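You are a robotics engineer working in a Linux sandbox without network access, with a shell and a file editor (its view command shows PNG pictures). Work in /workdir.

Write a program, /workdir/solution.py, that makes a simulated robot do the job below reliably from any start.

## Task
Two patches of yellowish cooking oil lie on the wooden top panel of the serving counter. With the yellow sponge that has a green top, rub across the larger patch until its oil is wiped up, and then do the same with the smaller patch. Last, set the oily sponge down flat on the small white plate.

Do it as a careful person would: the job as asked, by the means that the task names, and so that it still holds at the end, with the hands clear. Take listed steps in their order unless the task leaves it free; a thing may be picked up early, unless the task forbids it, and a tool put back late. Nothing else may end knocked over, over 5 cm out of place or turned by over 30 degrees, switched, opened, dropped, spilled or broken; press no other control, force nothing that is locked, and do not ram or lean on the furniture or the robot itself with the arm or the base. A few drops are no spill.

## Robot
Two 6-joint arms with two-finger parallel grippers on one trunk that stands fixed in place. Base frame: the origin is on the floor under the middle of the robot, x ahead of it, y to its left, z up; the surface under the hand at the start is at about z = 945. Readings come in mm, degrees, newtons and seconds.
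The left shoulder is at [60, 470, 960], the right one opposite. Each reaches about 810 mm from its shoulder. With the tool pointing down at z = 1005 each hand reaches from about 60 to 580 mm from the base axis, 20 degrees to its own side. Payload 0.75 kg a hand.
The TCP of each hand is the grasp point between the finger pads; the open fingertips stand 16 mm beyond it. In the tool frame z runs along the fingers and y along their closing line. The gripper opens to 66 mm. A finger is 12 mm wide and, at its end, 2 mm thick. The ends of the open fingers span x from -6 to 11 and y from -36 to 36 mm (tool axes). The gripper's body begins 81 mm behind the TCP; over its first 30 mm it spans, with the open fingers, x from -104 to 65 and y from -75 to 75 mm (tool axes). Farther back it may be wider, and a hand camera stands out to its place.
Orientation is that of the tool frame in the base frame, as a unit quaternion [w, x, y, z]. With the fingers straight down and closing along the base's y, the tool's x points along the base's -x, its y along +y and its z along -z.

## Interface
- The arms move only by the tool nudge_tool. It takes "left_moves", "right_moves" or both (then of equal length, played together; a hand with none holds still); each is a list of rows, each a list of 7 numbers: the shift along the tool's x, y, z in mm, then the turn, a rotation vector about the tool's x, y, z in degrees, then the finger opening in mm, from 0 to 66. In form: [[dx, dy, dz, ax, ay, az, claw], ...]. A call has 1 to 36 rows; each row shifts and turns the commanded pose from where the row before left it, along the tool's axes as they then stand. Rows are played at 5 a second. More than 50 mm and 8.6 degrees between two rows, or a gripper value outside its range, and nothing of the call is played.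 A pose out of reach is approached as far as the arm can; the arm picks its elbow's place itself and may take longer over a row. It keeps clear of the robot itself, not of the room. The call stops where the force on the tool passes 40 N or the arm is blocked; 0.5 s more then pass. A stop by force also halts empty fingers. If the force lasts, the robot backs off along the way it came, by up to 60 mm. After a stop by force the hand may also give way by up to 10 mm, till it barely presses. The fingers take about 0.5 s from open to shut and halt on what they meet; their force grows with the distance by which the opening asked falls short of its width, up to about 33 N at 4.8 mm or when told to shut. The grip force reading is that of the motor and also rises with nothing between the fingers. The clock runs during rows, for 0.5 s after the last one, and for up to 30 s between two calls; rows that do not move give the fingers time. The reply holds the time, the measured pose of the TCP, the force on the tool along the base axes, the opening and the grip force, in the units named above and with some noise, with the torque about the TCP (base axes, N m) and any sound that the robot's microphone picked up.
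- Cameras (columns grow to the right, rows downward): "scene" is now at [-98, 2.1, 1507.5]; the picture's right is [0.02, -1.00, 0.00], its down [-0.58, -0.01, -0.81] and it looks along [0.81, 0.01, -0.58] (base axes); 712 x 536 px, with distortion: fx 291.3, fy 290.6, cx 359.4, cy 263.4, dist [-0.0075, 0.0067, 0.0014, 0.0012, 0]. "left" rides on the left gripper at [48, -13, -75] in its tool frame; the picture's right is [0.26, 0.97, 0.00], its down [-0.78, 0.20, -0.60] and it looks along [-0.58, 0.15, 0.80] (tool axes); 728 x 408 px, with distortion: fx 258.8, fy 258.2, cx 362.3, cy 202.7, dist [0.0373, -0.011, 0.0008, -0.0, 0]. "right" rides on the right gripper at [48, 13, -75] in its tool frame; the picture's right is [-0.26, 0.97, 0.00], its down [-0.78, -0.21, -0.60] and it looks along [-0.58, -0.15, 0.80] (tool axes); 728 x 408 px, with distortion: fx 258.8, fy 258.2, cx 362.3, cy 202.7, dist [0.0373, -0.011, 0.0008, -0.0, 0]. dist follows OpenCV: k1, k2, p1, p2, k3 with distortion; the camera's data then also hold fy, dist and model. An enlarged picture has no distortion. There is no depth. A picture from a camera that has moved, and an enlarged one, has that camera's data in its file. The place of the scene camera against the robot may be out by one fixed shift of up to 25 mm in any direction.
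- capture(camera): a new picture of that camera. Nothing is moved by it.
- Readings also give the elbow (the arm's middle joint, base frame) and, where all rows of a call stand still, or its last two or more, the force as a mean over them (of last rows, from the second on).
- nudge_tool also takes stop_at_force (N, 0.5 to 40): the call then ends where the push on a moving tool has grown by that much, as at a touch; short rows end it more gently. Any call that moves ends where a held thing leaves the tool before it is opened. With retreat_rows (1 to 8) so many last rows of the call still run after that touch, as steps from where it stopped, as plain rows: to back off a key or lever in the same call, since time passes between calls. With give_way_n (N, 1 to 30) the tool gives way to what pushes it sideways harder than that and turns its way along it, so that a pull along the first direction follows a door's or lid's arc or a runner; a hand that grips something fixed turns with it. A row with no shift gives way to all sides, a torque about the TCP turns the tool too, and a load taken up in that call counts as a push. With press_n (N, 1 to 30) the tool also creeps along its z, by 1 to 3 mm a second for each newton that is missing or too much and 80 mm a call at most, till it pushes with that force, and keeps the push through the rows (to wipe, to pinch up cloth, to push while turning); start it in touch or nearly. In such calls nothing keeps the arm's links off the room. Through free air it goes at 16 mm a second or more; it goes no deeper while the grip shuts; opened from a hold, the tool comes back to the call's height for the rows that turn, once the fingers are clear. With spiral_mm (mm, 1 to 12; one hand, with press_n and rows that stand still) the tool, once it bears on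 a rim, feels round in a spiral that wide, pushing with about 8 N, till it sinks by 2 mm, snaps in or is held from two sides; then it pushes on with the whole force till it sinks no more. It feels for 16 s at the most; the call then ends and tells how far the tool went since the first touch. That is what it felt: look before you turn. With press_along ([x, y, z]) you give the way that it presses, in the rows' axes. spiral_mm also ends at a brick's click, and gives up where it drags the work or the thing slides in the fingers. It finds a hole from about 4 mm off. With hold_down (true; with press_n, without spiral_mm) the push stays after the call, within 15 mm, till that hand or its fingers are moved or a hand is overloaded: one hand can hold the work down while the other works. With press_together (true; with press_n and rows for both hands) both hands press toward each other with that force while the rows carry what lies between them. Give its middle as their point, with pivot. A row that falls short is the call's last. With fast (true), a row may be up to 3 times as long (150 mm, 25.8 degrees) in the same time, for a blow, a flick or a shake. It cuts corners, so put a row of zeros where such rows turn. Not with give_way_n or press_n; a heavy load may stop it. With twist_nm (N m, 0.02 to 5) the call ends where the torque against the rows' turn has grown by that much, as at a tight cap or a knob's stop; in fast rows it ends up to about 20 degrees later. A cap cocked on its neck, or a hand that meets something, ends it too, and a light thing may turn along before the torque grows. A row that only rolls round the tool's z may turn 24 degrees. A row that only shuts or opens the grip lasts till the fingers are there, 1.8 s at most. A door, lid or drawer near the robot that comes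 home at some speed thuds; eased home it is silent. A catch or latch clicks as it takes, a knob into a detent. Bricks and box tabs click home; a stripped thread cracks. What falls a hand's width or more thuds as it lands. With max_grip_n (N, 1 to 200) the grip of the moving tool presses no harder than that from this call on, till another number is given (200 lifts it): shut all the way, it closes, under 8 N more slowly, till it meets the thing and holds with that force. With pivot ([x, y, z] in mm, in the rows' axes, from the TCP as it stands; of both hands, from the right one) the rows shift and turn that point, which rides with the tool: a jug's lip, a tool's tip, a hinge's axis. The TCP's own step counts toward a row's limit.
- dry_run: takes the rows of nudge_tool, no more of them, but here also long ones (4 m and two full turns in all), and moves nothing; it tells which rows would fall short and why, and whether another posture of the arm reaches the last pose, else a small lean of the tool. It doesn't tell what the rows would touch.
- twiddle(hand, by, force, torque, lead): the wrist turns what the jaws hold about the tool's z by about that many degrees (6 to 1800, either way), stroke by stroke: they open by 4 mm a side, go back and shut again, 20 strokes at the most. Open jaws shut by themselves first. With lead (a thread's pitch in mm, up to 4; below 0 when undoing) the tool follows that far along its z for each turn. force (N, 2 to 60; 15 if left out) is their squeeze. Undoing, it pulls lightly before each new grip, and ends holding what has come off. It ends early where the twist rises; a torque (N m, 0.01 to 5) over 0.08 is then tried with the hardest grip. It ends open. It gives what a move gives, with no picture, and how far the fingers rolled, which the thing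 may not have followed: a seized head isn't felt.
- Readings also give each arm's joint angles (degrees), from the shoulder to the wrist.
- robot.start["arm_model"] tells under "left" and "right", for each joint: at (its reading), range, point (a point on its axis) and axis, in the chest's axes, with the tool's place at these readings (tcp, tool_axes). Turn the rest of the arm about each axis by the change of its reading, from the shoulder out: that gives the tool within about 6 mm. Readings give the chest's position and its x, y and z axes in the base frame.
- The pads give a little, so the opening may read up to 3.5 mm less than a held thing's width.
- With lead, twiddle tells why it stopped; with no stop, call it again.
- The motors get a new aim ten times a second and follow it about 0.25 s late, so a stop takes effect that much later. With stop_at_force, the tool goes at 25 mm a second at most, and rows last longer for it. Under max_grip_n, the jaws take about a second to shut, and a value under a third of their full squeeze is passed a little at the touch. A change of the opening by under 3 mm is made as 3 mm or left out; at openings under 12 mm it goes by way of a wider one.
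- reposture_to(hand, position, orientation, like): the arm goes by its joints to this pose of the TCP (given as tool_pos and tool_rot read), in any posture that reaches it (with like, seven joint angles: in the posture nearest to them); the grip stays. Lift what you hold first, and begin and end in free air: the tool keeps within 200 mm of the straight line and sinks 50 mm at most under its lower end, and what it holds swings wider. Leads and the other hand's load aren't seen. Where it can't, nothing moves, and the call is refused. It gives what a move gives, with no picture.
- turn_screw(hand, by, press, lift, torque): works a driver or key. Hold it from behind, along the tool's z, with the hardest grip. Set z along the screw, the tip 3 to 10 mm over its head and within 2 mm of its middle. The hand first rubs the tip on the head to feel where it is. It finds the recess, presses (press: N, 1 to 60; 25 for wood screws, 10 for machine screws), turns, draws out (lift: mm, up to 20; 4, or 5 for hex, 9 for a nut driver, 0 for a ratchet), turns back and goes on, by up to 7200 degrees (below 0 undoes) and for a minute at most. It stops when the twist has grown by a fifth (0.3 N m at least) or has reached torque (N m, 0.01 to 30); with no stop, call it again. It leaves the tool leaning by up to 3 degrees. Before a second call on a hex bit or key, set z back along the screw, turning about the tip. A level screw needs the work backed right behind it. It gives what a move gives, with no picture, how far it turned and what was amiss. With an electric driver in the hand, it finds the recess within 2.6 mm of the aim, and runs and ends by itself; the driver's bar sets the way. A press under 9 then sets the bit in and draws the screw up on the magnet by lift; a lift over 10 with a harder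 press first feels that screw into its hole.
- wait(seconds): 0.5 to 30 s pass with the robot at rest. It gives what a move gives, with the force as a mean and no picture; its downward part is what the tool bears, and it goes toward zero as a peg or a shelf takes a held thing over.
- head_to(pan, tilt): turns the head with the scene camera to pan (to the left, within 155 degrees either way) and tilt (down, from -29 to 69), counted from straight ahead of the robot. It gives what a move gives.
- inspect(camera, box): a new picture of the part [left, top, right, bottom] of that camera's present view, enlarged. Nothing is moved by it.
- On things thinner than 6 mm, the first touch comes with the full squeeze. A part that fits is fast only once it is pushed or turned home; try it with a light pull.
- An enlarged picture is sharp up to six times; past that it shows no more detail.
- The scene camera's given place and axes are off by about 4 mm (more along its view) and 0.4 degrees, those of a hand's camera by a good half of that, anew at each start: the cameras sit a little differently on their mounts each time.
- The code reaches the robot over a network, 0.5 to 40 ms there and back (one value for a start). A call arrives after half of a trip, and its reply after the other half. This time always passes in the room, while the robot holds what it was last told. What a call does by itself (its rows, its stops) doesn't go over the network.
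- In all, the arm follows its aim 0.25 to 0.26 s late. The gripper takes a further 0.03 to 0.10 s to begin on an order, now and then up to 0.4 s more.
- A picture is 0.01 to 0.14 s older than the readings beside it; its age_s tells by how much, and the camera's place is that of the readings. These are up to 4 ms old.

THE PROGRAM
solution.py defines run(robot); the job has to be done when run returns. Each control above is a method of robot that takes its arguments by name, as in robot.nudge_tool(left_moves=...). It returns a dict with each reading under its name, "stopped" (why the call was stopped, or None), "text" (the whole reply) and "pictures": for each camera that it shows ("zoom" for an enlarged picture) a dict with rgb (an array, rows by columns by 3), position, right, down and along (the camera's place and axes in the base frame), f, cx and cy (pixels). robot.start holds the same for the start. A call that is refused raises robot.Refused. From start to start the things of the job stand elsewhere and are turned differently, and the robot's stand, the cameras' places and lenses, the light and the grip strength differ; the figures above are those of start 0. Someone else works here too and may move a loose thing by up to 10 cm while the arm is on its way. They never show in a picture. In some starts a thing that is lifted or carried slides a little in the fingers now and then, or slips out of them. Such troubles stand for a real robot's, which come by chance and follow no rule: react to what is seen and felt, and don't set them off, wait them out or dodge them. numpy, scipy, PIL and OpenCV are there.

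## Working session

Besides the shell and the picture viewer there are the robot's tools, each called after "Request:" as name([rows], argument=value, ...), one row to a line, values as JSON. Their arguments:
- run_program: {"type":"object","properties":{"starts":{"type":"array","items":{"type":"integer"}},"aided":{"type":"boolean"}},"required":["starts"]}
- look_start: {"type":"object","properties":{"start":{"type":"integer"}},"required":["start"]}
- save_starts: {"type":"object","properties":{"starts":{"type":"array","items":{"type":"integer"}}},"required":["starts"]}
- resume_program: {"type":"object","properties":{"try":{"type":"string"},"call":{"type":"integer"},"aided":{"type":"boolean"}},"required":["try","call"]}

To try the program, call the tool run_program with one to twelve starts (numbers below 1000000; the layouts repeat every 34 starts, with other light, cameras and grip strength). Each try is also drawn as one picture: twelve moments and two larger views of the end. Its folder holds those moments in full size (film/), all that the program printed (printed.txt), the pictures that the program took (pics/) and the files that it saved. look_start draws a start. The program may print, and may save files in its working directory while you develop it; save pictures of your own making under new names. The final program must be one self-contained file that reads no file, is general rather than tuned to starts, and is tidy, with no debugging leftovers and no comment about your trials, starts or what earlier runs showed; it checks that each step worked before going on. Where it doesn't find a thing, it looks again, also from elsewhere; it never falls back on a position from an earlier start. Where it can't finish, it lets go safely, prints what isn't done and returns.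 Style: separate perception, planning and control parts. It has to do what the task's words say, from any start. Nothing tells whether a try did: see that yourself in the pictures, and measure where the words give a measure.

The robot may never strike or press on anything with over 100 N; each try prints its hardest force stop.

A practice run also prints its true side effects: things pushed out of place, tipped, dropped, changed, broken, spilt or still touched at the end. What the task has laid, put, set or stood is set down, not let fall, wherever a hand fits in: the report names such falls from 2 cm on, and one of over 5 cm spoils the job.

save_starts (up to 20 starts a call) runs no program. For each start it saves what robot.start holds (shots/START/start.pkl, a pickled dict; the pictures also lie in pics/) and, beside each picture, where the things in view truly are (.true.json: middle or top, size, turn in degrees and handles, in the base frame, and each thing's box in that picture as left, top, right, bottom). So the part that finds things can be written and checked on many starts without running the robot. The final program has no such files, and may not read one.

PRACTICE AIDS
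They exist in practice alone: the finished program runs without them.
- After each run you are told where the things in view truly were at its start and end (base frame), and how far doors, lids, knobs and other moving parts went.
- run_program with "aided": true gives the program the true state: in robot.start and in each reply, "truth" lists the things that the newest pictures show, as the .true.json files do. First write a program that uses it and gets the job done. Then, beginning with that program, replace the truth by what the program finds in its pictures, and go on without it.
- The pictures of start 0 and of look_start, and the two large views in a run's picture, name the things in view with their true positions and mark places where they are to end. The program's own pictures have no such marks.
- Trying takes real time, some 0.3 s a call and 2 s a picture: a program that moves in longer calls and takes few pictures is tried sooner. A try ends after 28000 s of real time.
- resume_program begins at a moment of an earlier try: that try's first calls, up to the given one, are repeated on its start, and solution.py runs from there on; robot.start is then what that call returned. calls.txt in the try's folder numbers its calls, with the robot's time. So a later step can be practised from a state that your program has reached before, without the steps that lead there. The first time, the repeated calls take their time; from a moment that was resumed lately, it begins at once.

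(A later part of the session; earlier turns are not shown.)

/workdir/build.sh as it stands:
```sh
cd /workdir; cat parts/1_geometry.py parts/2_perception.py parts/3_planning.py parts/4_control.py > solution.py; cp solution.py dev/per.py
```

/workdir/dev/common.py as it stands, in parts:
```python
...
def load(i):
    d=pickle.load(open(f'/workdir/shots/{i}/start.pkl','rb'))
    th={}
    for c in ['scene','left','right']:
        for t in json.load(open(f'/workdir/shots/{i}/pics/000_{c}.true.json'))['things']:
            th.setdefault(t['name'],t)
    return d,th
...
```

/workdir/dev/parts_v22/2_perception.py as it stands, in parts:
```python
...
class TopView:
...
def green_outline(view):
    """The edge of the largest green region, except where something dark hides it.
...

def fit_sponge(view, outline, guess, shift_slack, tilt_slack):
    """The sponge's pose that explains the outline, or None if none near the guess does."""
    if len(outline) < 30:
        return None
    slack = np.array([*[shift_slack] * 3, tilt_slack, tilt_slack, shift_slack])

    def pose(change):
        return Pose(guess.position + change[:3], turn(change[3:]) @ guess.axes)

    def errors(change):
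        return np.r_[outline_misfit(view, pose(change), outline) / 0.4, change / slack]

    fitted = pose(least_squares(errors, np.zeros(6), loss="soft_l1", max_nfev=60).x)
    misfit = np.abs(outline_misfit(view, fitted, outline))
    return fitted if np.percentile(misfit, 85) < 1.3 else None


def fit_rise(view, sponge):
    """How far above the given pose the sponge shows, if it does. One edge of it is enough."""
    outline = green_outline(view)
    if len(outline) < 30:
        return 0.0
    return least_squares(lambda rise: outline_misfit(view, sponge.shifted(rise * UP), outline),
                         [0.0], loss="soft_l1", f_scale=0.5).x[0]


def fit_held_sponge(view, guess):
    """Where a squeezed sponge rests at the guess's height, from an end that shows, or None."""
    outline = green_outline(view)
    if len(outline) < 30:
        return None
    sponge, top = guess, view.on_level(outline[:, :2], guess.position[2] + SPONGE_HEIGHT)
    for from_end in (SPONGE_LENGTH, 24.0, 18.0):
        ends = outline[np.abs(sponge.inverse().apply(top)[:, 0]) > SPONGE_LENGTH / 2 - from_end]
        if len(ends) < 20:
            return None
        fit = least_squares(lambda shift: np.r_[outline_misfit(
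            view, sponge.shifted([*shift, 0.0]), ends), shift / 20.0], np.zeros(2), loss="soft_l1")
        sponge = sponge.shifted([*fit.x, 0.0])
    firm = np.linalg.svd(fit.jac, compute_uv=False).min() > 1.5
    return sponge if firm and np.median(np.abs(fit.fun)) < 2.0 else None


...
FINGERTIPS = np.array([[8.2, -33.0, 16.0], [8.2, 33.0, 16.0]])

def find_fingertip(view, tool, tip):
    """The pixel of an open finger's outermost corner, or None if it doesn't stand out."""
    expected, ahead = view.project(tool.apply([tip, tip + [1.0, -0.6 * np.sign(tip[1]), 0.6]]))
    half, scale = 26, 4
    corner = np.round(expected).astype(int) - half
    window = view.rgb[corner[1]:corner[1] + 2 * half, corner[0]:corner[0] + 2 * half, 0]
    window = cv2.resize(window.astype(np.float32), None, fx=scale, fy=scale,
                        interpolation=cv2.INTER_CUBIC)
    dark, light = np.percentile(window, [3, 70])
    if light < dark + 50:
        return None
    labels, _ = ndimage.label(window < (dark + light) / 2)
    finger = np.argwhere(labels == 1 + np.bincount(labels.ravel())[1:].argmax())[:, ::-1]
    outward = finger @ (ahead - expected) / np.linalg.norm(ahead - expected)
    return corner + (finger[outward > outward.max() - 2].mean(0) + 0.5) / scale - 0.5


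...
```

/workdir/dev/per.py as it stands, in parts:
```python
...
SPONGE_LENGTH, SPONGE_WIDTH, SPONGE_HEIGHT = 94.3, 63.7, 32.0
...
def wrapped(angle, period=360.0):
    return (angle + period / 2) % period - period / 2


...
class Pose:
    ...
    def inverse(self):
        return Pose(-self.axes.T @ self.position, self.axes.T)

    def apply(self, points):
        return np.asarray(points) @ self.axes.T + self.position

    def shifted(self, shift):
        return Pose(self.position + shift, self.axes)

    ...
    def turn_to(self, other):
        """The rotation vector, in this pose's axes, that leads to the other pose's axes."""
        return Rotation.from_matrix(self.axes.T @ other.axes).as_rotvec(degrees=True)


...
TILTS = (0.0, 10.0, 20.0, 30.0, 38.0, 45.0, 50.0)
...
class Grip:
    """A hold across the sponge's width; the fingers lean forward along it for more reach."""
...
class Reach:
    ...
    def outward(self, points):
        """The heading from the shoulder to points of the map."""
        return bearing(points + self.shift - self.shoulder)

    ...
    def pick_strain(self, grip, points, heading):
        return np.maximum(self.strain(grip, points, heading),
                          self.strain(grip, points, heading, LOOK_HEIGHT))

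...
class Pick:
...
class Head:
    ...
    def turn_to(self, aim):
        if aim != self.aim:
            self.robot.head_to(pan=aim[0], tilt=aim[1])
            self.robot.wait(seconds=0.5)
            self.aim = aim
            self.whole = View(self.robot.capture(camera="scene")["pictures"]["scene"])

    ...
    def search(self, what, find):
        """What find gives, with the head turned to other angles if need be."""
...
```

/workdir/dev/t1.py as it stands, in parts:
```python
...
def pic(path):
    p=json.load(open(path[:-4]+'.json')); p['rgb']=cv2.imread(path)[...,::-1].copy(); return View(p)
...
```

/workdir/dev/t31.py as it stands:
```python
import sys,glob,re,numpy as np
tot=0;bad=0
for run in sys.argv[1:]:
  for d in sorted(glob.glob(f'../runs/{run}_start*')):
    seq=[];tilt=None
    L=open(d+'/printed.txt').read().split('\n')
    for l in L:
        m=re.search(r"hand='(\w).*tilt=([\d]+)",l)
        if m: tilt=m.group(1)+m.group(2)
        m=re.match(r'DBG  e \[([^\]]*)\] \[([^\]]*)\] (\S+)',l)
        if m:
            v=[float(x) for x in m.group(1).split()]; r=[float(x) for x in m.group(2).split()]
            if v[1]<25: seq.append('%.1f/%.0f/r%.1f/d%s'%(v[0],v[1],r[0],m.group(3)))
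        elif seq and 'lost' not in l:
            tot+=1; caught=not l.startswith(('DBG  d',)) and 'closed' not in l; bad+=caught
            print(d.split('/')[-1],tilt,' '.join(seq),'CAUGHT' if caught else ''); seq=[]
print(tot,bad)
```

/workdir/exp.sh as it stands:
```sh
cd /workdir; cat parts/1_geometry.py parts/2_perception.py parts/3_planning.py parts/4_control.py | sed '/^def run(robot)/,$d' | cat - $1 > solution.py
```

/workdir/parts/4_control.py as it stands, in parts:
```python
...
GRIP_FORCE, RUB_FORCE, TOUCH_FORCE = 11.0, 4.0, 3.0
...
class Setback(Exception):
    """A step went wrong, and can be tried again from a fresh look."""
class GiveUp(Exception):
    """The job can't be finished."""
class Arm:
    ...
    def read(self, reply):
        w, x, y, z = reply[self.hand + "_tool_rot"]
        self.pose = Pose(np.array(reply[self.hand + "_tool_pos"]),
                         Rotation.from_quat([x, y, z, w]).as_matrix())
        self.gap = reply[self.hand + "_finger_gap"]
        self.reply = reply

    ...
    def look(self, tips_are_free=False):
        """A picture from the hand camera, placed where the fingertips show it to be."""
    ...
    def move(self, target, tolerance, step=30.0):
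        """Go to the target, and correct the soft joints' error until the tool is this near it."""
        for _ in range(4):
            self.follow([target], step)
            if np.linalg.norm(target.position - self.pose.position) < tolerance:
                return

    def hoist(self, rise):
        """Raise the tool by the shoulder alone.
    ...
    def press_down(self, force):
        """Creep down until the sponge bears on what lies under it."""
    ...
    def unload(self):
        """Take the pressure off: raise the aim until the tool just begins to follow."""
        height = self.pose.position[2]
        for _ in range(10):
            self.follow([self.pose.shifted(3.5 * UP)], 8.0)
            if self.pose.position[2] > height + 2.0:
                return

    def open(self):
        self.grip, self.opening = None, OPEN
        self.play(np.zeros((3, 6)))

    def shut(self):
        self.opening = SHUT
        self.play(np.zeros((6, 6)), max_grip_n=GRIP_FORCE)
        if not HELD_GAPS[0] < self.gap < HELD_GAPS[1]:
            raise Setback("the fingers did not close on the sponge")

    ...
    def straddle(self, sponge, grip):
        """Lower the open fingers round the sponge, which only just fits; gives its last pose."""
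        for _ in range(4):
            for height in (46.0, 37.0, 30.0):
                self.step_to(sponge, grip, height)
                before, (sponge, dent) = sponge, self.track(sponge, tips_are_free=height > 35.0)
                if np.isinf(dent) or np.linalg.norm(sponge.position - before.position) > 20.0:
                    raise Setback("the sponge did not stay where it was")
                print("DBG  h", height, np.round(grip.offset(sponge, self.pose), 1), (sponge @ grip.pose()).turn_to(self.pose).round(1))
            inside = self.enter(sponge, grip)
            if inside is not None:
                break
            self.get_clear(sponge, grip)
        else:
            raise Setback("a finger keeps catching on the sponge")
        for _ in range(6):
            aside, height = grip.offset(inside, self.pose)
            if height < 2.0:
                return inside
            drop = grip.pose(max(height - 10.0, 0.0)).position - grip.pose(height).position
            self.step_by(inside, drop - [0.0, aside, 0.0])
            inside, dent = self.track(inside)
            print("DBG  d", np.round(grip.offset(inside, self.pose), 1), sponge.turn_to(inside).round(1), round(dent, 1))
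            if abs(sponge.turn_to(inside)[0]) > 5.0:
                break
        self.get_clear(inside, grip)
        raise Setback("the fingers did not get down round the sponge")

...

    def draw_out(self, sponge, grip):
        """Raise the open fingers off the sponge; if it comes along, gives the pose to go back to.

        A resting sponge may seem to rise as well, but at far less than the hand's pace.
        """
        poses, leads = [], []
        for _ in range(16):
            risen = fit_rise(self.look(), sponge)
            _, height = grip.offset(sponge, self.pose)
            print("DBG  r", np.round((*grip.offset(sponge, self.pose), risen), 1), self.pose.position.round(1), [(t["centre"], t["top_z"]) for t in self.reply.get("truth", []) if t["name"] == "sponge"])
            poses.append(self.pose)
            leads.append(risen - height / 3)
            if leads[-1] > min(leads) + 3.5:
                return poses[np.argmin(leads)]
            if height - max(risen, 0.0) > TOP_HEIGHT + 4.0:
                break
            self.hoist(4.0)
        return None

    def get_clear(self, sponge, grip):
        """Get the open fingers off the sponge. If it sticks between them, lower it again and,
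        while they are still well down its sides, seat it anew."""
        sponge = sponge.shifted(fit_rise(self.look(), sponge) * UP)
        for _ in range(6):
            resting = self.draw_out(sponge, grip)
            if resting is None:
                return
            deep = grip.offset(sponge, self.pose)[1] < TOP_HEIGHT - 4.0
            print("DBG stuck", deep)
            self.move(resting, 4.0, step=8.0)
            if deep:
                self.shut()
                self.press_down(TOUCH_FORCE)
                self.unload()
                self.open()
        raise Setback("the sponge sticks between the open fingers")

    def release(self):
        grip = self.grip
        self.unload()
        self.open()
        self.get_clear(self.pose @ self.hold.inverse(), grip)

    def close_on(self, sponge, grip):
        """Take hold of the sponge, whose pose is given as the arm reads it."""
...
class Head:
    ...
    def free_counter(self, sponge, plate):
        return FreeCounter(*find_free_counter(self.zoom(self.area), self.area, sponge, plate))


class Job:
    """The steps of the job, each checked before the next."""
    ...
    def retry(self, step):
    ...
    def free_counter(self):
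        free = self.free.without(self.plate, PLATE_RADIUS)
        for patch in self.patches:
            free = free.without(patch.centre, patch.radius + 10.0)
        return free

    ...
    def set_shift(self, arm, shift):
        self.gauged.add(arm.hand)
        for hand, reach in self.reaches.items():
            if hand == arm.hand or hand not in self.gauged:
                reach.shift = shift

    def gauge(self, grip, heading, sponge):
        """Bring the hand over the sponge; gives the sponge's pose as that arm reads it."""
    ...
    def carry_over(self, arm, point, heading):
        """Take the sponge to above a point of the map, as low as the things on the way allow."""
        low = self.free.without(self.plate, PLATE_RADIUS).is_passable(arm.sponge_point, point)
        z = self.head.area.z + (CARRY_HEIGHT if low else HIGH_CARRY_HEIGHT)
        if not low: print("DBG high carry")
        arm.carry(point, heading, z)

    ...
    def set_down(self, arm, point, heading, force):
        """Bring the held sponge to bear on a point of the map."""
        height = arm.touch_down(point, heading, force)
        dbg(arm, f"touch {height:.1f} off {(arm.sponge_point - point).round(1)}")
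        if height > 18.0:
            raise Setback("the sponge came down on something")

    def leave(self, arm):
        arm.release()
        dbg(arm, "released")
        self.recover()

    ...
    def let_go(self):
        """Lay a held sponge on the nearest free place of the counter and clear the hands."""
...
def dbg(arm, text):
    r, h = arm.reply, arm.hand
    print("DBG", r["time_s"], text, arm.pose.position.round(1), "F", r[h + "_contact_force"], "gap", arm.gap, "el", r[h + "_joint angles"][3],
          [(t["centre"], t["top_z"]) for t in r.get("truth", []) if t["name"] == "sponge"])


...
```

```bash
cd /workdir; python3 - <<'E'
p='parts/4_control.py'
s=open(p).read()
a=s.index('    def draw_out(self, sponge, grip):'); b=s.index('    def release(self):')
new='''    def draw_out(self, sponge):
        """Raise the open fingers until their tips show above the sponge.

        If it comes along instead, gives the poses of tool and sponge from before that began.
        """
        trail, tops = [], []
        for _ in range(16):
            view = self.look()
            sponge = fit_sponge(view, green_outline(view), sponge, 3.0, 1.5, np.inf) or sponge
            clearance = tip_clearances(sponge, self.pose).min()
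            trail.append((self.pose, sponge))
            tops.append(self.pose.position[2] - clearance)
            print("DBG  r", np.round((0, clearance, tops[-1] - min(tops)), 1), self.pose.position.round(1), [(t["centre"], t["top_z"]) for t in self.reply.get("truth", []) if t["name"] == "sponge"])
            if clearance > 6.0:
                break
            if tops[-1] > min(tops) + 5.0:
                resting = np.flatnonzero(np.array(tops) < min(tops) + 1.5)
                return trail[max(resting[-1] - 1, 0)]
            self.hoist(4.0)
        return None

    def get_clear(self, sponge):
        """Get the open fingers off the sponge. If it clings to them, lower it again and, if
        they have not yet left its sides, seat it anew."""
        for _ in range(6):
            before = self.draw_out(sponge)
            if before is None:
                return
            low, sponge = before
            beside = tip_clearances(sponge, self.pose).max() < -6.0
            print("DBG stuck", beside)
            self.move(low, 4.0, step=8.0)
            if beside:
                self.shut()
                self.press_down(TOUCH_FORCE)
                self.unload()
                self.open()
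        raise Setback("the sponge clings to the open fingers")

'''
s=s[:a]+new+s[b:]
s=s.replace("self.get_clear(sponge, grip)","self.get_clear(sponge)").replace("self.get_clear(inside, grip)","self.get_clear(inside)")
s=s.replace('''        grip = self.grip
        self.unload()
        self.open()
        self.get_clear(self.pose @ self.hold.inverse(), grip)''','''        self.unload()
        self.open()
        self.get_clear(self.pose @ self.hold.inverse())''')
open(p,'w').write(s)
p='parts/2_perception.py'
s=open(p).read()
a=s.index('def fit_rise('); b=s.index('def fit_held_sponge')
s=s[:a]+s[b:]
s=s.replace('def fit_sponge(view, outline, guess, shift_slack, tilt_slack):','def fit_sponge(view, outline, guess, shift_slack, tilt_slack, tolerance=1.3):').replace("np.percentile(misfit, 85) < 1.3","np.percentile(misfit, 85) < tolerance")
s=s.replace('''def find_fingertip(view''','''def tip_clearances(sponge, tool):
    """How far each open fingertip stands above the sponge's top."""
    return (sponge.inverse() @ tool).apply(FINGERTIPS)[:, 2] - SPONGE_HEIGHT


def find_fingertip(view''')
open(p,'w').write(s)
E
cat > dev/e9.py <<'E'
def run(robot):
    job = Job(robot)
    rng = np.random.default_rng(1)
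    def once(k):
        sponge = job.head.sponge(job.plate)
        job.free = job.head.free_counter(sponge.position, job.plate)
        arm = job.arms["left"]
        options = [(arm.reach.pick_strain(Grip("left", t), sponge.position, h) + 0.02 * abs(t - 10 * (1 + k % 2)), t, h) for t in TILTS for h in wrapped(sponge.heading + np.array([0.0, 180.0]))
                   if arm.reach.pick_strain(Grip("left", t), sponge.position, h) < 1]
        if not options: raise GiveUp("reach")
        _, t, h = min(options)
        grip = Grip("left", t)
        print("DBG plan", Pick(grip, h, False))
        seen = arm.straddle(job.gauge(grip, h, sponge), grip)
        job.set_shift(arm, seen.position - sponge.position)
        arm.close_on(seen, grip)
        dbg(arm, "closed")
        heading = arm.reach.outward(sponge.position) + rng.uniform(-50, 50)
        job.carry_over(arm, sponge.position, heading)
        job.set_down(arm, sponge.position, heading, TOUCH_FORCE)
        job.leave(arm)
    try:
        job.retry(job.survey)
        for k in range(5):
            job.retry(lambda: once(k))
    except GiveUp as reason:
        job.let_go()
        print("Stopped", reason)
    print("DBG" + " " * 3000)
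E
sh exp.sh dev/e9.py; python3 - <<'E'
import pickle,sys
sys.path.insert(0,'/workdir/dev')
from common import load
for i in range(34):
    d,th=load(i); print(i,th['sponge']['centre'][:2],end='; ')
E
```

```text
0 [356.0, 199.0]; 1 [394.0, 71.0]; 2 [395.0, 138.0]; 3 [303.0, 72.0]; 4 [460.0, -29.0]; 5 [457.0, 244.0]; 6 [306.0, 124.0]; 7 [479.0, 190.0]; 8 [381.0, -58.0]; 9 [405.0, -24.0]; 10 [394.0, -26.0]; 11 [391.0, 79.0]; 12 [336.0, 260.0]; 13 [373.0, 66.0]; 14 [388.0, 164.0]; 15 [469.0, 272.0]; 16 [404.0, 41.0]; 17 [306.0, 229.0]; 18 [442.0, -41.0]; 19 [311.0, 168.0]; 20 [347.0, 10.0]; 21 [300.0, 134.0]; 22 [298.0, 247.0]; 23 [556.0, 53.0]; 24 [356.0, 208.0]; 25 [413.0, 93.0]; 26 [504.0, 268.0]; 27 [415.0, 59.0]; 28 [328.0, 217.0]; 29 [364.0, -6.0]; 30 [380.0, 30.0]; 31 [429.0, 269.0]; 32 [503.0, 188.0]; 33 [379.0, 91.0]; 
```

Request:
run_program(starts=[136,138,139,142,148,150,153,155,157,158,160,164], aided=true)

```text
start 136: the program ran to its end; ended at 252 s after 277 calls; force stops 0; side effects: sponge was laid on the spill, not wiped over it; picture: runs/029_start136/film.png
truly, at the start (base frame, mm): sponge middle [356.0, 199.0, 961.0]; small tea plate middle [543.0, -51.0, 955.0], turned -113.0 degrees; nail brush middle [500.0, -300.0, 962.0], turned -90.0 degrees
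truly, at the end (base frame, mm): sponge middle [361.0, 197.0, 961.0]; small tea plate middle [543.0, -51.0, 955.0], turned -113.0 degrees; nail brush middle [500.0, -300.0, 962.0], turned -90.0 degrees

start 138: the program ran to its end; ended at 368 s after 452 calls; force stops 0; side effects: sponge was laid on the spill, not wiped over it; picture: runs/029_start138/film.png
truly, at the start (base frame, mm): sponge middle [395.0, 138.0, 961.0]; small tea plate middle [565.0, 62.0, 955.0], turned 119.0 degrees; nail brush middle [550.0, -350.0, 962.0], turned -90.0 degrees
truly, at the end (base frame, mm): sponge middle [402.0, 130.0, 961.0]; small tea plate middle [565.0, 62.0, 955.0], turned 119.0 degrees; nail brush middle [550.0, -350.0, 962.0], turned -90.0 degrees

start 139: the program ran to its end; ended at 427 s after 527 calls; force stops 0; side effects: sponge is still touched; sponge doesn't lie flat; sponge was laid on the spill, not wiped over it; picture: runs/029_start139/film.png
truly, at the start (base frame, mm): sponge middle [303.0, 72.0, 961.0]; small tea plate middle [567.0, -206.0, 955.0], turned -88.0 degrees; nail brush middle [500.0, -400.0, 962.0], turned -90.0 degrees
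truly, at the end (base frame, mm): sponge middle [285.0, 484.0, 1110.0]; small tea plate middle [567.0, -206.0, 955.0], turned -88.0 degrees; nail brush middle [500.0, -400.0, 962.0], turned -90.0 degrees

start 142: the program ran to its end; ended at 308 s after 347 calls; force stops 0; side effects: sponge was laid on the spill, not wiped over it; picture: runs/029_start142/film.png
truly, at the start (base frame, mm): sponge middle [306.0, 124.0, 961.0]; small tea plate middle [593.0, -16.0, 955.0], turned -44.0 degrees; nail brush middle [500.0, -400.0, 962.0], turned -90.0 degrees
truly, at the end (base frame, mm): sponge middle [310.0, 115.0, 961.0]; small tea plate middle [593.0, -16.0, 955.0], turned -44.0 degrees; nail brush middle [500.0, -400.0, 962.0], turned -90.0 degrees

start 148: the program ran to its end; ended at 283 s after 334 calls; force stops 0; side effects: sponge was laid on the spill, not wiped over it; picture: runs/029_start148/film.png
truly, at the start (base frame, mm): sponge middle [336.0, 260.0, 961.0]; small tea plate middle [578.0, 186.0, 955.0], turned 110.0 degrees; nail brush middle [500.0, -200.0, 962.0], turned -90.0 degrees
truly, at the end (base frame, mm): sponge middle [342.0, 259.0, 961.0]; small tea plate middle [578.0, 186.0, 955.0], turned 110.0 degrees; nail brush middle [500.0, -200.0, 962.0], turned -90.0 degrees

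start 150: the program ran to its end; ended at 257 s after 283 calls; force stops 0; side effects: sponge was laid on the spill, not wiped over it; picture: runs/029_start150/film.png
truly, at the start (base frame, mm): sponge middle [388.0, 164.0, 961.0]; small tea plate middle [556.0, 15.0, 955.0], turned 88.0 degrees; nail brush middle [500.0, -400.0, 962.0], turned -90.0 degrees
truly, at the end (base frame, mm): sponge middle [389.0, 167.0, 961.0]; small tea plate middle [556.0, 15.0, 955.0], turned 88.0 degrees; nail brush middle [500.0, -400.0, 962.0], turned -90.0 degrees

start 153: the program ran to its end; ended at 326 s after 428 calls; force stops 0; side effects: sponge was laid on the spill, not wiped over it; picture: runs/029_start153/film.png
truly, at the start (base frame, mm): sponge middle [306.0, 229.0, 961.0]; small tea plate middle [500.0, 71.0, 955.0], turned -156.0 degrees; nail brush middle [500.0, -300.0, 962.0], turned -90.0 degrees
truly, at the end (base frame, mm): sponge middle [322.0, 217.0, 961.0]; small tea plate middle [500.0, 71.0, 955.0], turned -156.0 degrees; nail brush middle [500.0, -300.0, 962.0], turned -90.0 degrees

start 155: the program ran to its end; ended at 258 s after 288 calls; force stops 0; side effects: sponge was laid on the spill, not wiped over it; picture: runs/029_start155/film.png
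truly, at the start (base frame, mm): sponge middle [311.0, 168.0, 961.0]; small tea plate middle [543.0, -202.0, 955.0], turned -165.0 degrees; nail brush middle [500.0, -400.0, 962.0], turned -90.0 degrees
truly, at the end (base frame, mm): sponge middle [307.0, 165.0, 961.0]; small tea plate middle [543.0, -202.0, 955.0], turned -165.0 degrees; nail brush middle [500.0, -400.0, 962.0], turned -90.0 degrees

start 157: the program ran to its end; ended at 285 s after 329 calls; force stops 0; side effects: sponge was laid on the spill, not wiped over it; picture: runs/029_start157/film.png
truly, at the start (base frame, mm): sponge middle [300.0, 134.0, 961.0]; small tea plate middle [540.0, 31.0, 955.0], turned 19.0 degrees; nail brush middle [500.0, -300.0, 962.0], turned -90.0 degrees
truly, at the end (base frame, mm): sponge middle [306.0, 125.0, 961.0]; small tea plate middle [540.0, 31.0, 955.0], turned 19.0 degrees; nail brush middle [500.0, -300.0, 962.0], turned -90.0 degrees

start 158: the program ran to its end; ended at 306 s after 348 calls; force stops 0; side effects: sponge was laid on the spill, not wiped over it; picture: runs/029_start158/film.png
truly, at the start (base frame, mm): sponge middle [298.0, 247.0, 961.0]; small tea plate middle [558.0, 105.0, 955.0], turned -129.0 degrees; nail brush middle [500.0, -300.0, 962.0], turned -90.0 degrees
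truly, at the end (base frame, mm): sponge middle [302.0, 237.0, 961.0]; small tea plate middle [558.0, 105.0, 955.0], turned -129.0 degrees; nail brush middle [500.0, -300.0, 962.0], turned -90.0 degrees

start 160: the program ran to its end; ended at 279 s after 310 calls; force stops 0; side effects: sponge was laid on the spill, not wiped over it; picture: runs/029_start160/film.png
truly, at the start (base frame, mm): sponge middle [356.0, 208.0, 961.0]; small tea plate middle [489.0, -66.0, 955.0], turned 10.0 degrees; nail brush middle [500.0, -300.0, 962.0], turned -90.0 degrees
truly, at the end (base frame, mm): sponge middle [365.0, 201.0, 961.0]; small tea plate middle [489.0, -66.0, 955.0], turned 10.0 degrees; nail brush middle [500.0, -300.0, 962.0], turned -90.0 degrees

start 164: the program ran to its end; ended at 456 s after 555 calls; force stops 0; side effects: sponge was laid on the spill, not wiped over it; picture: runs/029_start164/film.png
truly, at the start (base frame, mm): sponge middle [328.0, 217.0, 961.0]; small tea plate middle [533.0, 28.0, 955.0], turned 124.0 degrees; nail brush middle [500.0, -300.0, 962.0], turned -90.0 degrees
truly, at the end (base frame, mm): sponge middle [350.0, 201.0, 961.0]; small tea plate middle [533.0, 28.0, 955.0], turned 124.0 degrees; nail brush middle [500.0, -300.0, 962.0], turned -90.0 degrees
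```

```bash
cd /workdir; sh build.sh; cd dev; python3 s2.py 029; cat > t37.py <<'E'
import sys,glob,re,numpy as np
n=0
for run in sys.argv[1:]:
  for d in sorted(glob.glob(f'../runs/{run}_start*')):
    seq=[];tilt=None;big=False;prev=False
    for l in open(d+'/printed.txt').read().split('\n'):
        m=re.search(r"hand='(\w).*tilt=([\d]+)",l)
        if m: tilt=m.group(1)+m.group(2)
        m=re.match(r'DBG  r \[([^\]]*)\] \[[^\]]*\] (.*)',l)
        if m:
            v=[float(x) for x in m.group(1).split()]; t=eval(m.group(2))
            if not seq: t0=t[0][1] if t else 0
            dt=t[0][1]-t0 if t else 0
            seq.append('%.0f:%.1f'%(v[1],v[2])+('(%.0f)'%dt if dt else '')); big|=v[2]>3 or abs(dt)>2
        elif seq:
            n+=1
            if big or prev: print(d.split('/')[-1],tilt,' '.join(seq),l[4:] if 'stuck' in l else '')
            seq=[];big=False;prev='stuck' in l
print(n)
E
python3 t37.py 029; python3 t31.py 029 | grep -A1 CAUGHT;  python3 t31.py 029 | tail -1
```

```text
start136 l10 e4 r7 l20 e4 r7 l10 e4 r6 l20 e4 r7 l10 e4 r7 | h (-1, 2) gap (33.3, 34.2)
start138 l20 e4 r6 l20 e4 r7 l10 stuck False stuck False <<trying again: a finger keeps catching on the sponge>> l10 e28 stuck False r37 l20 e4 r7 l20 e4 r6 | h (0, 3) gap (32.7, 33.4)
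start139 l10 e6 stuck False stuck False r12 l20 e6 r7 l10 e5 stuck False stuck False stuck False r19 l20 e8 r7 l10 e5 stuck False stuck False stuck False stuck False stuck False stuck False <<trying again: the sponge clings to the open fingers>> l10 stuck False stuck False stuck False stuck False stuck False stuck False <<trying again: the sponge clings to the open fingers>> <<Stopped could not find the sponge>> | h (-3, 1) gap (33.5, 34.4)
start142 l10 stuck False stuck False e8 r18 l20 e4 r6 l10 e3 r7 l20 e6 stuck False stuck False r12 l10 e5 r6 | h (0, 2) gap (32.5, 33.3)
start148 l10 e5 stuck False r10 l20 e5 r7 l10 e4 r7 l20 e4 stuck False stuck False stuck False stuck False r21 l10 e4 r7 | h (-1, 3) gap (33.3, 34.0)
start150 l10 e4 r7 l20 e4 r7 l10 e4 r8 l20 e4 r8 l10 e4 r7 | h (-1, 3) gap (33.0, 34.1)
start153 l10 e17 stuck False stuck False stuck False stuck False r25 l20 e4 r7 l10 e4 stuck False r11 l20 e6 r7 l10 e17 r14 | h (-4, 2) gap (32.9, 33.8)
start155 l10 e4 r7 l20 e4 stuck False r8 l10 e5 r7 l20 e7 r6 l10 e4 r6 | h (-2, 7) gap (32.7, 33.3)
start157 l10 e5 r7 l20 e5 r7 l10 e6 r7 l20 e4 stuck False stuck False r14 l10 e4 stuck False stuck False r15 | h (-1, 4) gap (32.7, 33.5)
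start158 l10 e4 r8 l10 e4 stuck False stuck False r15 l10 e4 stuck False stuck False r15 l20 e10 r10 l10 e4 r7 | h (-2, 4) gap (32.8, 33.1)
start160 l10 e6 r7 l20 e5 r7 l10 e6 r7 l20 e5 r6 l10 e5 stuck False r10 | h (0, 1) gap (33.1, 33.8)
start164 l10 e5 stuck False r10 l20 e11 stuck False stuck False r18 l10 e5 stuck False stuck False stuck False stuck False stuck False stuck False <<trying again: the sponge clings to the open fingers>> l10 e4 stuck False stuck False stuck False stuck False stuck False stuck False <<trying again: the sponge clings to the open fingers>> l10 e4 r54 l20 e7 r6 l10 e4 r7 | h (-3, 2) gap (33.4, 34.6)
029_start138 l10 -7:0.0 -4:0.0 -2:3.1(3) -2:9.2(10) stuck False
029_start138 l10 -7:0.0 -7:2.7(3) -2:4.5(4) -2:8.4(8) stuck False
029_start138 l10 -6:0.0 1:0.3 3:0.2 9:0.6 
029_start138 l10 -21:0.0 -18:0.0 -12:0.2 -7:0.6 -2:1.3 -2:5.9(4) stuck False
029_start138 l10 -7:0.0 -4:0.0 3:0.1 7:0.5 
029_start139 l10 -21:0.0 -15:0.3 -11:0.8 -3:0.0 -2:3.6(3) -2:7.3(6) stuck False
029_start139 l10 -8:0.0 -2:3.6(2) -2:9.0(8) stuck False
029_start139 l10 -5:0.0 1:0.1 8:0.2 
029_start139 l10 -23:0.0 -19:0.4 -14:0.8 -9:1.0 -6:1.1 -1:1.3(2) -1:8.0(9) stuck False
029_start139 l10 -7:0.0 -4:0.0 -2:3.9(3) -2:7.0(6) stuck False
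029_start139 l10 -7:0.0 -3:0.0(-1) -2:4.4(1) -2:7.9(5) stuck False
029_start139 l10 -6:0.0 1:0.1 5:0.5 12:1.0 
029_start139 l10 -21:0.0 -19:0.2 -12:0.0 -6:0.5 -1:2.0(1) -2:5.2(4) stuck False
029_start139 l10 -11:0.0 -3:0.2 -2:5.1(4) stuck False
029_start139 l10 -10:0.0 -6:0.4 -2:0.6 -2:8.2(8) stuck False
029_start139 l10 -4:0.0 -2:5.1(4) stuck False
029_start139 l10 -4:0.0 -2:1.3(1) -2:7.0(6) stuck False
029_start139 l10 -4:0.0 -2:1.4(1) -2:6.0(5) stuck False
029_start139 l10 -8:0.0 -3:0.0(-1) -1:0.3(-1) -1:3.9(2) -2:11.4(11) stuck False
029_start139 l10 -3:0.0 -1:1.9(2) -2:6.5(6) stuck False
029_start139 l10 -2:0.0 -1:5.0(4) -1:9.9(10) stuck False
029_start139 l10 -1:0.0 -1:2.4(2) -1:9.2(10) stuck False
029_start139 l10 -1:0.0 -1:7.8(8) stuck False
029_start139 l10 -1:0.0 -1:7.7(8) stuck False
029_start142 l10 -10:0.0 -4:0.0(-1) -2:3.9(3) -2:10.0(10) stuck False
029_start142 l10 -10:0.0 -2:0.3 -2:5.5(5) stuck False
029_start142 l10 -6:0.0 -2:0.0 3:0.6 8:1.0 
029_start142 l20 -21:0.0 -17:0.3 -12:0.8 -7:1.2 -3:1.1(1) -3:7.1(8) stuck False
029_start142 l20 -3:0.0 -3:2.3(3) -3:6.3(7) stuck False
029_start142 l20 -3:0.0 5:0.0(-4) 10:0.5(-4) 
029_start148 l10 -22:0.0 -17:0.6 -11:0.4 -5:0.5 -2:0.7 -2:5.3(4) stuck False
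029_start148 l10 -5:0.0 -1:1.2 5:0.6 8:0.7 
029_start148 l20 -20:0.0 -16:0.5 -11:0.9 -4:1.4(2) -4:5.2(6) stuck False
029_start148 l20 -10:0.0 -5:0.2(1) -4:4.4(6) 0:5.5(8) stuck False
029_start148 l20 -10:0.0 -4:0.0(1) -4:4.3(6) -4:9.5(12) stuck False
029_start148 l20 -9:0.0 -4:1.3(4) -4:8.4(12) stuck False
029_start148 l20 -9:0.0 -3:0.1 1:0.7 5:1.3 10:1.6 
029_start153 l10 -20:0.0 -15:0.1 -8:0.6 -6:2.8(2) -4:4.3(6) -4:11.9(13) stuck False
029_start153 l10 -14:0.0 -10:1.2 -5:0.3 -3:4.9(4) -3:10.1(9) stuck False
029_start153 l10 -8:0.0 -4:0.0 -4:5.4(5) stuck False
029_start153 l10 -8:0.0 -4:2.4(2) -4:8.0(7) stuck False
029_start153 l10 -7:0.0 -3:0.5 3:0.2 7:0.1 
029_start153 l10 -21:0.0 -16:0.7 -11:0.8 -6:1.2 -2:3.0(1) -3:6.2(4) stuck False
029_start153 l10 -12:0.0 -5:0.2 -2:0.8 3:1.2 7:1.8 
029_start155 l20 -20:0.0 -14:0.4 -7:1.1 -4:1.4(1) -3:5.5(6) stuck False
029_start155 l20 -4:0.0 2:1.2 7:1.1 
029_start157 l20 -20:0.0 -17:0.8 -12:0.7 -8:0.8 -2:1.5(5) -3:5.5(10) stuck False
029_start157 l20 -12:0.0 -9:0.2 -4:0.0(3) -3:3.8(9) -3:7.1(13) stuck False
029_start157 l20 -5:0.0 1:0.8(-2) 7:1.2(-2) 
029_start157 l10 -20:0.0 -16:0.2 -10:0.1 -5:0.3 -2:3.0(3) -2:8.5(8) stuck False
029_start157 l10 -11:0.0 -5:0.4 -2:4.4(4) -3:9.9(10) stuck False
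029_start157 l10 -12:0.0 -6:0.5 -1:0.6 4:1.0 9:1.4 
029_start158 l10 -20:0.0 -15:0.2 -11:0.7 -6:1.0 -1:2.0(3) -2:6.2(7) stuck False
029_start158 l10 -11:0.0 -8:0.0 -2:1.7(4) -2:6.5(9) stuck False
029_start158 l10 -10:0.0 -6:0.4 -2:0.8 3:1.4 8:1.5 
029_start158 l10 -22:0.0 -19:0.3 -14:0.7 -9:1.0 -4:1.4 -2:4.6(6) -2:9.1(11) stuck False
029_start158 l10 -11:0.0 -6:0.5 -2:0.4(3) -2:6.9(10) stuck False
029_start158 l10 -6:0.0 -2:0.2 3:0.7 8:1.4 
029_start160 l10 -22:0.0 -16:0.1 -9:0.5 -4:0.0 -2:2.5(2) -2:6.9(7) stuck False
029_start160 l10 -9:0.0 -3:0.0 2:0.3 6:0.4 
029_start164 l10 -21:0.0 -17:0.2(1) -12:0.8(1) -6:0.0(1) -2:0.7(1) -1:6.4(6) stuck False
029_start164 l10 -6:0.0 -2:0.0(-1) 3:0.0(-1) 8:0.2(-1) 
029_start164 l20 -23:0.0 -19:0.3 -16:0.5 -11:0.6 -10:5.3(10) stuck False
029_start164 l20 -14:0.0 -9:0.4 -7:1.6(2) -5:5.1(8) stuck False
029_start164 l20 -15:0.0 -10:1.2 -6:1.4 0:2.0 4:1.9 10:2.4 
029_start164 l10 -22:0.0 -19:0.2 -13:0.1 -8:0.3 -3:0.6 -1:4.1(5) -2:8.8(9) stuck False
029_start164 l10 -10:0.0 -8:0.4(1) -4:0.8(2) -2:6.3(7) stuck False
029_start164 l10 -10:0.0 -6:0.0(-1) -2:0.3 -2:6.1(6) stuck False
029_start164 l10 -2:0.0 -2:1.7(2) -2:7.4(8) stuck False
029_start164 l10 -2:0.0 -2:9.1(10) stuck False
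029_start164 l10 -4:0.0 -2:6.1(7) stuck False
029_start164 l10 -21:0.0 -17:0.3 -13:0.8 -8:1.0 -2:1.4(2) -2:7.0(9) stuck False
029_start164 l10 -8:0.0 -5:0.0(-1) -2:3.3(5) -2:8.1(10) stuck False
029_start164 l10 -7:0.0 -4:0.3(1) -2:3.6(6) -2:9.5(13) stuck False
029_start164 l10 -8:0.0 -4:0.0(1) -2:2.2(4) -2:7.5(11) stuck False
029_start164 l10 -8:0.0 -5:0.4 -2:2.3(5) -2:7.8(11) stuck False
029_start164 l10 -10:0.0 -6:0.0 -2:1.1(4) -3:7.3(11) stuck False
029_start164 l10 -19:0.0 -14:0.1 -10:0.0 -6:0.0 1:0.0 7:0.8 
129
029_start138 l10 0.9/22/r0.2/d0.4 0.9/21/r0.3/d0.3 0.8/19/r0.5/d9.1 CAUGHT
029_start138 l10 -0.5/22/r0.1/d0.2 -0.1/19/r0.1/d0.3 -0.5/16/r0.5/d15.0 CAUGHT
029_start138 l10 -0.1/24/r-0.1/d0.3 -0.0/20/r-0.0/d0.2 0.0/18/r0.5/d23.5 CAUGHT
029_start138 l10 0.4/24/r0.1/d0.5 -0.1/21/r0.0/d0.3 -0.1/18/r0.0/d0.3 0.2/16/r0.6/d22.2 CAUGHT
029_start138 l10 -0.2/23/r-0.0/d0.3 -0.1/21/r-0.0/d0.3 -0.3/18/r0.0/d0.3 -0.1/15/r0.6/d27.4 CAUGHT
029_start138 l10 -0.5/24/r-0.0/d0.3 0.2/21/r-0.0/d0.3 -0.1/18/r0.3/d1.8 
--
029_start139 l10 0.6/24/r-0.0/d0.7 0.6/22/r-0.2/d0.8 0.6/19/r1.2/d0.9 1.0/16/r2.7/d1.6 CAUGHT
029_start142 l10 -0.0/25/r0.0/d0.6 -0.2/22/r0.1/d0.5 0.5/19/r0.2/d0.6 1.1/14/r2.6/d0.6 CAUGHT
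029_start142 l10 0.4/23/r0.3/d0.6 0.3/20/r0.3/d0.7 -0.7/16/r0.4/d0.7 
--
029_start153 l10 -0.3/25/r-0.1/d0.5 -0.4/22/r-0.1/d0.5 -0.5/20/r-0.2/d1.1 -1.1/16/r-1.0/d2.3 CAUGHT
029_start153 l10 0.4/22/r0.0/d0.4 0.3/19/r-0.1/d0.6 0.4/17/r-0.3/d1.1 
--
029_start153 l10 1.0/23/r-0.1/d0.5 1.1/23/r-0.0/d0.4 1.0/22/r0.6/d0.5 1.4/20/r2.3/d0.5 CAUGHT
029_start153 l10 -0.2/23/r0.1/d0.5 -0.5/20/r0.0/d0.4 -0.9/17/r-1.4/d0.6 CAUGHT
029_start153 l10 -0.2/23/r0.0/d0.4 -0.4/21/r-0.0/d0.4 0.4/18/r0.0/d0.4 
--
029_start158 l20 -0.9/24/r0.0/d0.5 -1.1/22/r-0.1/d0.6 -1.5/21/r-2.1/d0.5 CAUGHT
029_start158 l20 -0.4/24/r0.2/d0.4 0.1/21/r0.2/d0.5 0.8/17/r0.3/d0.8 
--
029_start164 l20 1.1/22/r0.1/d0.5 1.0/22/r0.4/d0.5 1.5/21/r2.5/d0.5 CAUGHT
029_start164 l20 0.4/24/r0.0/d0.4 0.0/21/r0.1/d0.4 -0.2/17/r0.1/d0.4 
74 12
```

```bash
cd /workdir/dev; python3 t32.py 029; cat > t38.py <<'E'
from t32 import *
S=[s for s in pickle.load(open('seqs.pkl','rb')) if s['seq'][0][0][1]<-16]
def job(s):
    g=s['grip']; t=s['tools'][0]; h=s['seq'][0][0][1]+23
    sp=t@g.pose(0.).shifted([0,0,h]).inverse()
    rows=[]
    for f,t,q in zip(s['files'],s['tools'],s['seq']):
        v=pic(f)
        sp=fit_sponge(v,green_outline(v),sp,3.,1.5,np.inf) or sp
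        rel=sp.inverse()@t
        if not rows: y0=rel.apply(FINGERTIPS)[:,1].mean(); sp0=sp; t0=t
        rows.append((q[0][1],rel.apply(FINGERTIPS)[:,1].mean()-y0,(sp0.inverse().apply(t.apply(FINGERTIPS))[:,1].mean()-y0),sp0.turn_to(sp)[0],rel.heading))
    d=t0.inverse().apply(t.position)
    return s['stuck'], s['name'][4:]+' '+g.hand[0]+'%.0f '%g.tilt+' '.join('%.0f:%.1f'%r[:2] for r in rows if r[0]<4)+'  | roll %.0f yaw %.1f toolshift y %.1f'%(rows[-1][3],rows[1][4],d[1])
from multiprocessing import Pool
with Pool(8) as p: R=p.map(job,S)
for st in (True,False):
    print('STUCK' if st else 'FREE'); print('\n'.join(r[1] for r in R if r[0]==st))
E
python3 t38.py
```

```text
129 [0.1 0.1 0.1 0.1 0.1 0.1 0.1 0.1 0.1 0.2]
STUCK
start138 l10 -21:0.0 -18:0.2 -12:0.1 -7:0.1 -2:0.5 -2:0.3  | roll -5 yaw -0.2 toolshift y -0.9
start139 l10 -21:0.0 -15:-0.4 -11:-0.9 -3:-1.0 -2:-0.8 -2:-0.8  | roll 7 yaw 0.2 toolshift y -2.0
start139 l10 -23:0.0 -19:0.2 -14:0.0 -9:-0.3 -6:-0.6 -1:-0.6 -1:-0.4  | roll 9 yaw 0.2 toolshift y -1.5
start139 l10 -21:0.0 -19:0.4 -12:0.4 -6:0.4 -1:0.4 -2:0.3  | roll -5 yaw -0.2 toolshift y -0.0
start142 l20 -21:0.0 -17:0.1 -12:0.3 -7:0.4 -3:0.4 -3:0.6  | roll -9 yaw -0.6 toolshift y 0.7
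start148 l10 -22:0.0 -17:-0.4 -11:-0.5 -5:-0.7 -2:-0.6 -2:-0.6  | roll 4 yaw 0.3 toolshift y -0.6
start148 l20 -20:0.0 -16:-0.1 -11:0.3 -4:0.4 -4:0.5  | roll -7 yaw -0.1 toolshift y 2.0
start153 l10 -20:0.0 -15:-0.1 -8:-0.3 -6:0.2 -4:0.4 -4:0.4  | roll 1 yaw 0.6 toolshift y -2.2
start153 l10 -21:0.0 -16:0.2 -11:0.3 -6:0.6 -2:0.7 -3:0.6  | roll -4 yaw 0.2 toolshift y -1.3
start155 l20 -20:0.0 -14:0.2 -7:0.5 -4:0.7 -3:0.5  | roll -7 yaw 0.3 toolshift y 1.9
start157 l20 -20:0.0 -17:-0.9 -12:-0.3 -8:-0.0 -2:0.0 -3:-0.1  | roll -10 yaw -0.6 toolshift y -0.4
start157 l10 -20:0.0 -16:0.1 -10:0.1 -5:0.0 -2:-0.2 -2:-0.1  | roll 9 yaw -0.4 toolshift y -1.1
start158 l10 -20:0.0 -15:-0.0 -11:0.2 -6:0.1 -1:0.3 -2:0.4  | roll -9 yaw 0.1 toolshift y 2.0
start158 l10 -22:0.0 -19:0.0 -14:-0.2 -9:-0.0 -4:-0.4 -2:-0.7 -2:-0.6  | roll 11 yaw -0.2 toolshift y -0.4
start160 l10 -22:0.0 -16:0.1 -9:-0.3 -4:-0.4 -2:-0.1 -2:-0.2  | roll 6 yaw 0.1 toolshift y -1.3
start164 l10 -21:0.0 -17:0.1 -12:0.3 -6:0.4 -2:0.3 -1:-0.0  | roll -7 yaw -0.1 toolshift y -0.2
start164 l20 -23:0.0 -19:0.1 -16:0.2 -11:0.6 -10:0.3  | roll -0 yaw 0.3 toolshift y 0.2
start164 l10 -22:0.0 -19:-0.9 -13:-0.6 -8:-0.7 -3:-0.9 -1:-0.8 -2:-0.4  | roll 10 yaw 0.1 toolshift y -2.7
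start164 l10 -21:0.0 -17:-0.3 -13:0.0 -8:0.3 -2:0.3 -2:0.1  | roll -8 yaw -0.2 toolshift y -0.4
FREE
start136 l10 -23:0.0 -17:-0.3 -11:-0.3 -5:-0.1 -2:-0.4 4:-0.3  | roll -0 yaw -0.1 toolshift y -1.1
start136 l20 -20:0.0 -17:0.4 -12:0.2 -8:0.2 -1:0.2 2:0.2  | roll -0 yaw -0.3 toolshift y 1.4
start136 l10 -20:0.0 -13:-0.4 -8:-0.2 -3:-0.5 2:-0.6  | roll -0 yaw 0.2 toolshift y -1.8
start136 l20 -20:0.0 -17:-0.1 -11:-0.3 -7:-0.2 -2:0.2 1:0.2  | roll -0 yaw -0.5 toolshift y 0.8
start136 l10 -22:0.0 -17:-0.2 -12:-0.1 -6:-0.2 -1:-0.2 4:-0.3  | roll -0 yaw -0.3 toolshift y -1.4
start138 l20 -20:0.0 -14:0.4 -8:0.4 -2:0.5  | roll -1 yaw 0.2 toolshift y -0.6
start138 l20 -18:0.0 -15:-0.8 -10:-0.6 -7:-0.2 -1:0.3 4:0.1  | roll -0 yaw 0.1 toolshift y 0.1
start138 l20 -18:0.0 -14:0.2 -9:0.1 -5:0.1 1:0.1  | roll -0 yaw -1.1 toolshift y 1.0
start138 l20 -18:0.0 -10:-0.0 -5:-0.8 -1:-0.6  | roll -0 yaw 0.3 toolshift y -1.3
start139 l20 -22:0.0 -19:-0.3 -14:-0.4 -10:-0.3 -4:-0.0 1:-0.3  | roll -0 yaw 0.3 toolshift y 0.1
start139 l20 -22:0.0 -20:0.4 -14:0.3 -10:0.2 -4:-0.1 2:0.0  | roll -0 yaw -0.7 toolshift y -0.2
start142 l10 -20:0.0 -16:0.5 -8:0.3 -4:0.0 -0:-0.4  | roll -0 yaw -0.1 toolshift y 0.2
start142 l20 -20:0.0 -15:0.1 -9:-0.3 -5:0.5 1:0.5  | roll -0 yaw -0.4 toolshift y 0.0
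start142 l10 -21:0.0 -16:-0.1 -11:0.0 -7:0.1 -2:0.1 3:0.0  | roll -1 yaw -0.1 toolshift y -1.0
start142 l10 -19:0.0 -13:0.4 -7:0.4 -3:0.4 2:0.4  | roll -1 yaw 0.8 toolshift y -0.4
start148 l20 -21:0.0 -15:0.3 -10:-0.3 -6:-0.4 0:-0.3  | roll -0 yaw 0.6 toolshift y 0.9
start148 l10 -22:0.0 -18:0.1 -14:0.2 -8:0.2 -3:-0.2 3:-0.3  | roll -0 yaw 0.1 toolshift y -1.1
start148 l10 -23:0.0 -14:0.2 -9:0.2 -4:0.5 -1:0.2  | roll -0 yaw 1.3 toolshift y 0.5
start150 l10 -21:0.0 -18:-0.0 -10:-0.2 -7:-0.2 -2:-0.3 2:0.3  | roll -0 yaw -0.0 toolshift y 1.0
start150 l20 -19:0.0 -16:0.2 -10:0.1 -7:0.5 -1:0.8  | roll -0 yaw -0.5 toolshift y 1.7
start150 l10 -20:0.0 -16:0.1 -12:0.1 -8:0.3 -3:-0.0 2:-0.4  | roll 0 yaw 1.2 toolshift y -0.1
start150 l20 -20:0.0 -18:-0.7 -12:-0.9 -9:-0.6 -4:-0.5 0:-0.5  | roll -0 yaw -0.5 toolshift y 1.8
start150 l10 -22:0.0 -16:0.5 -10:0.4 -6:0.7 -2:1.0  | roll -0 yaw 0.3 toolshift y -0.2
start153 l20 -21:0.0 -16:0.3 -12:0.5 -6:-0.1 -2:0.6 3:1.1  | roll -1 yaw -1.0 toolshift y 0.1
start153 l20 -20:0.0 -13:-0.4 -9:-0.3 -4:0.8 -1:0.7  | roll -0 yaw -0.3 toolshift y -0.1
start153 l10 -21:0.0 -17:0.1 -12:-0.3 -8:-0.2 -2:0.1 2:0.4  | roll -0 yaw 0.5 toolshift y -2.0
start155 l10 -22:0.0 -19:0.2 -11:-0.0 -7:0.2 -1:0.4 3:0.0  | roll -0 yaw -0.8 toolshift y 2.7
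start155 l10 -21:0.0 -17:0.2 -11:0.4 -8:0.6 -3:0.2 2:0.1  | roll -0 yaw 0.2 toolshift y 1.1
start155 l20 -20:0.0 -11:0.1 -7:0.4 -2:0.6 3:0.9  | roll -0 yaw -0.2 toolshift y 2.8
start155 l10 -21:0.0 -14:-0.1 -9:0.3 -4:0.3 2:0.3  | roll 0 yaw 0.4 toolshift y 1.0
start157 l10 -20:0.0 -18:-0.2 -11:-0.3 -6:-0.3 -1:-0.1  | roll 0 yaw -0.1 toolshift y -1.1
start157 l20 -20:0.0 -16:-0.4 -12:-0.5 -8:-0.5 -3:-0.3 2:-0.1  | roll -0 yaw -0.3 toolshift y 0.9
start157 l10 -20:0.0 -15:0.5 -9:0.7 -5:0.1 0:0.1  | roll 0 yaw -0.5 toolshift y -2.2
start158 l10 -23:0.0 -20:-0.0 -14:-0.1 -10:-0.0 -6:-0.1 1:-0.1  | roll -0 yaw -0.1 toolshift y 0.2
start158 l20 -19:0.0 -15:0.1 -10:0.1 -5:0.3 -0:0.1  | roll -0 yaw 0.2 toolshift y 3.5
start158 l10 -23:0.0 -15:0.6 -11:0.6 -6:0.5 -1:0.3  | roll -0 yaw -0.2 toolshift y -0.0
start160 l10 -22:0.0 -18:-0.2 -10:-0.3 -7:-0.3 -0:-0.4 2:-0.4  | roll -0 yaw -0.9 toolshift y 1.3
start160 l20 -20:0.0 -17:-0.1 -12:-0.3 -8:-0.5 -2:-0.6 3:-0.1  | roll -0 yaw -0.3 toolshift y -0.1
start160 l10 -22:0.0 -16:0.6 -10:0.5 -4:-0.1 1:-0.1  | roll -0 yaw 0.1 toolshift y -1.2
start160 l20 -17:0.0 -13:0.2 -6:-0.3 -2:0.2 3:-0.2  | roll -0 yaw 0.0 toolshift y 0.0
start164 l10 -19:0.0 -14:-0.4 -10:-0.1 -6:-0.1 1:0.1  | roll 0 yaw 0.4 toolshift y -2.1
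start164 l20 -20:0.0 -15:0.1 -12:0.6 -6:0.6 -0:0.6  | roll 0 yaw -0.0 toolshift y -0.2
start164 l10 -20:0.0 -17:0.0 -11:-0.2 -6:-0.3 -2:-0.3 3:-0.4  | roll 0 yaw -0.3 toolshift y -1.3
```

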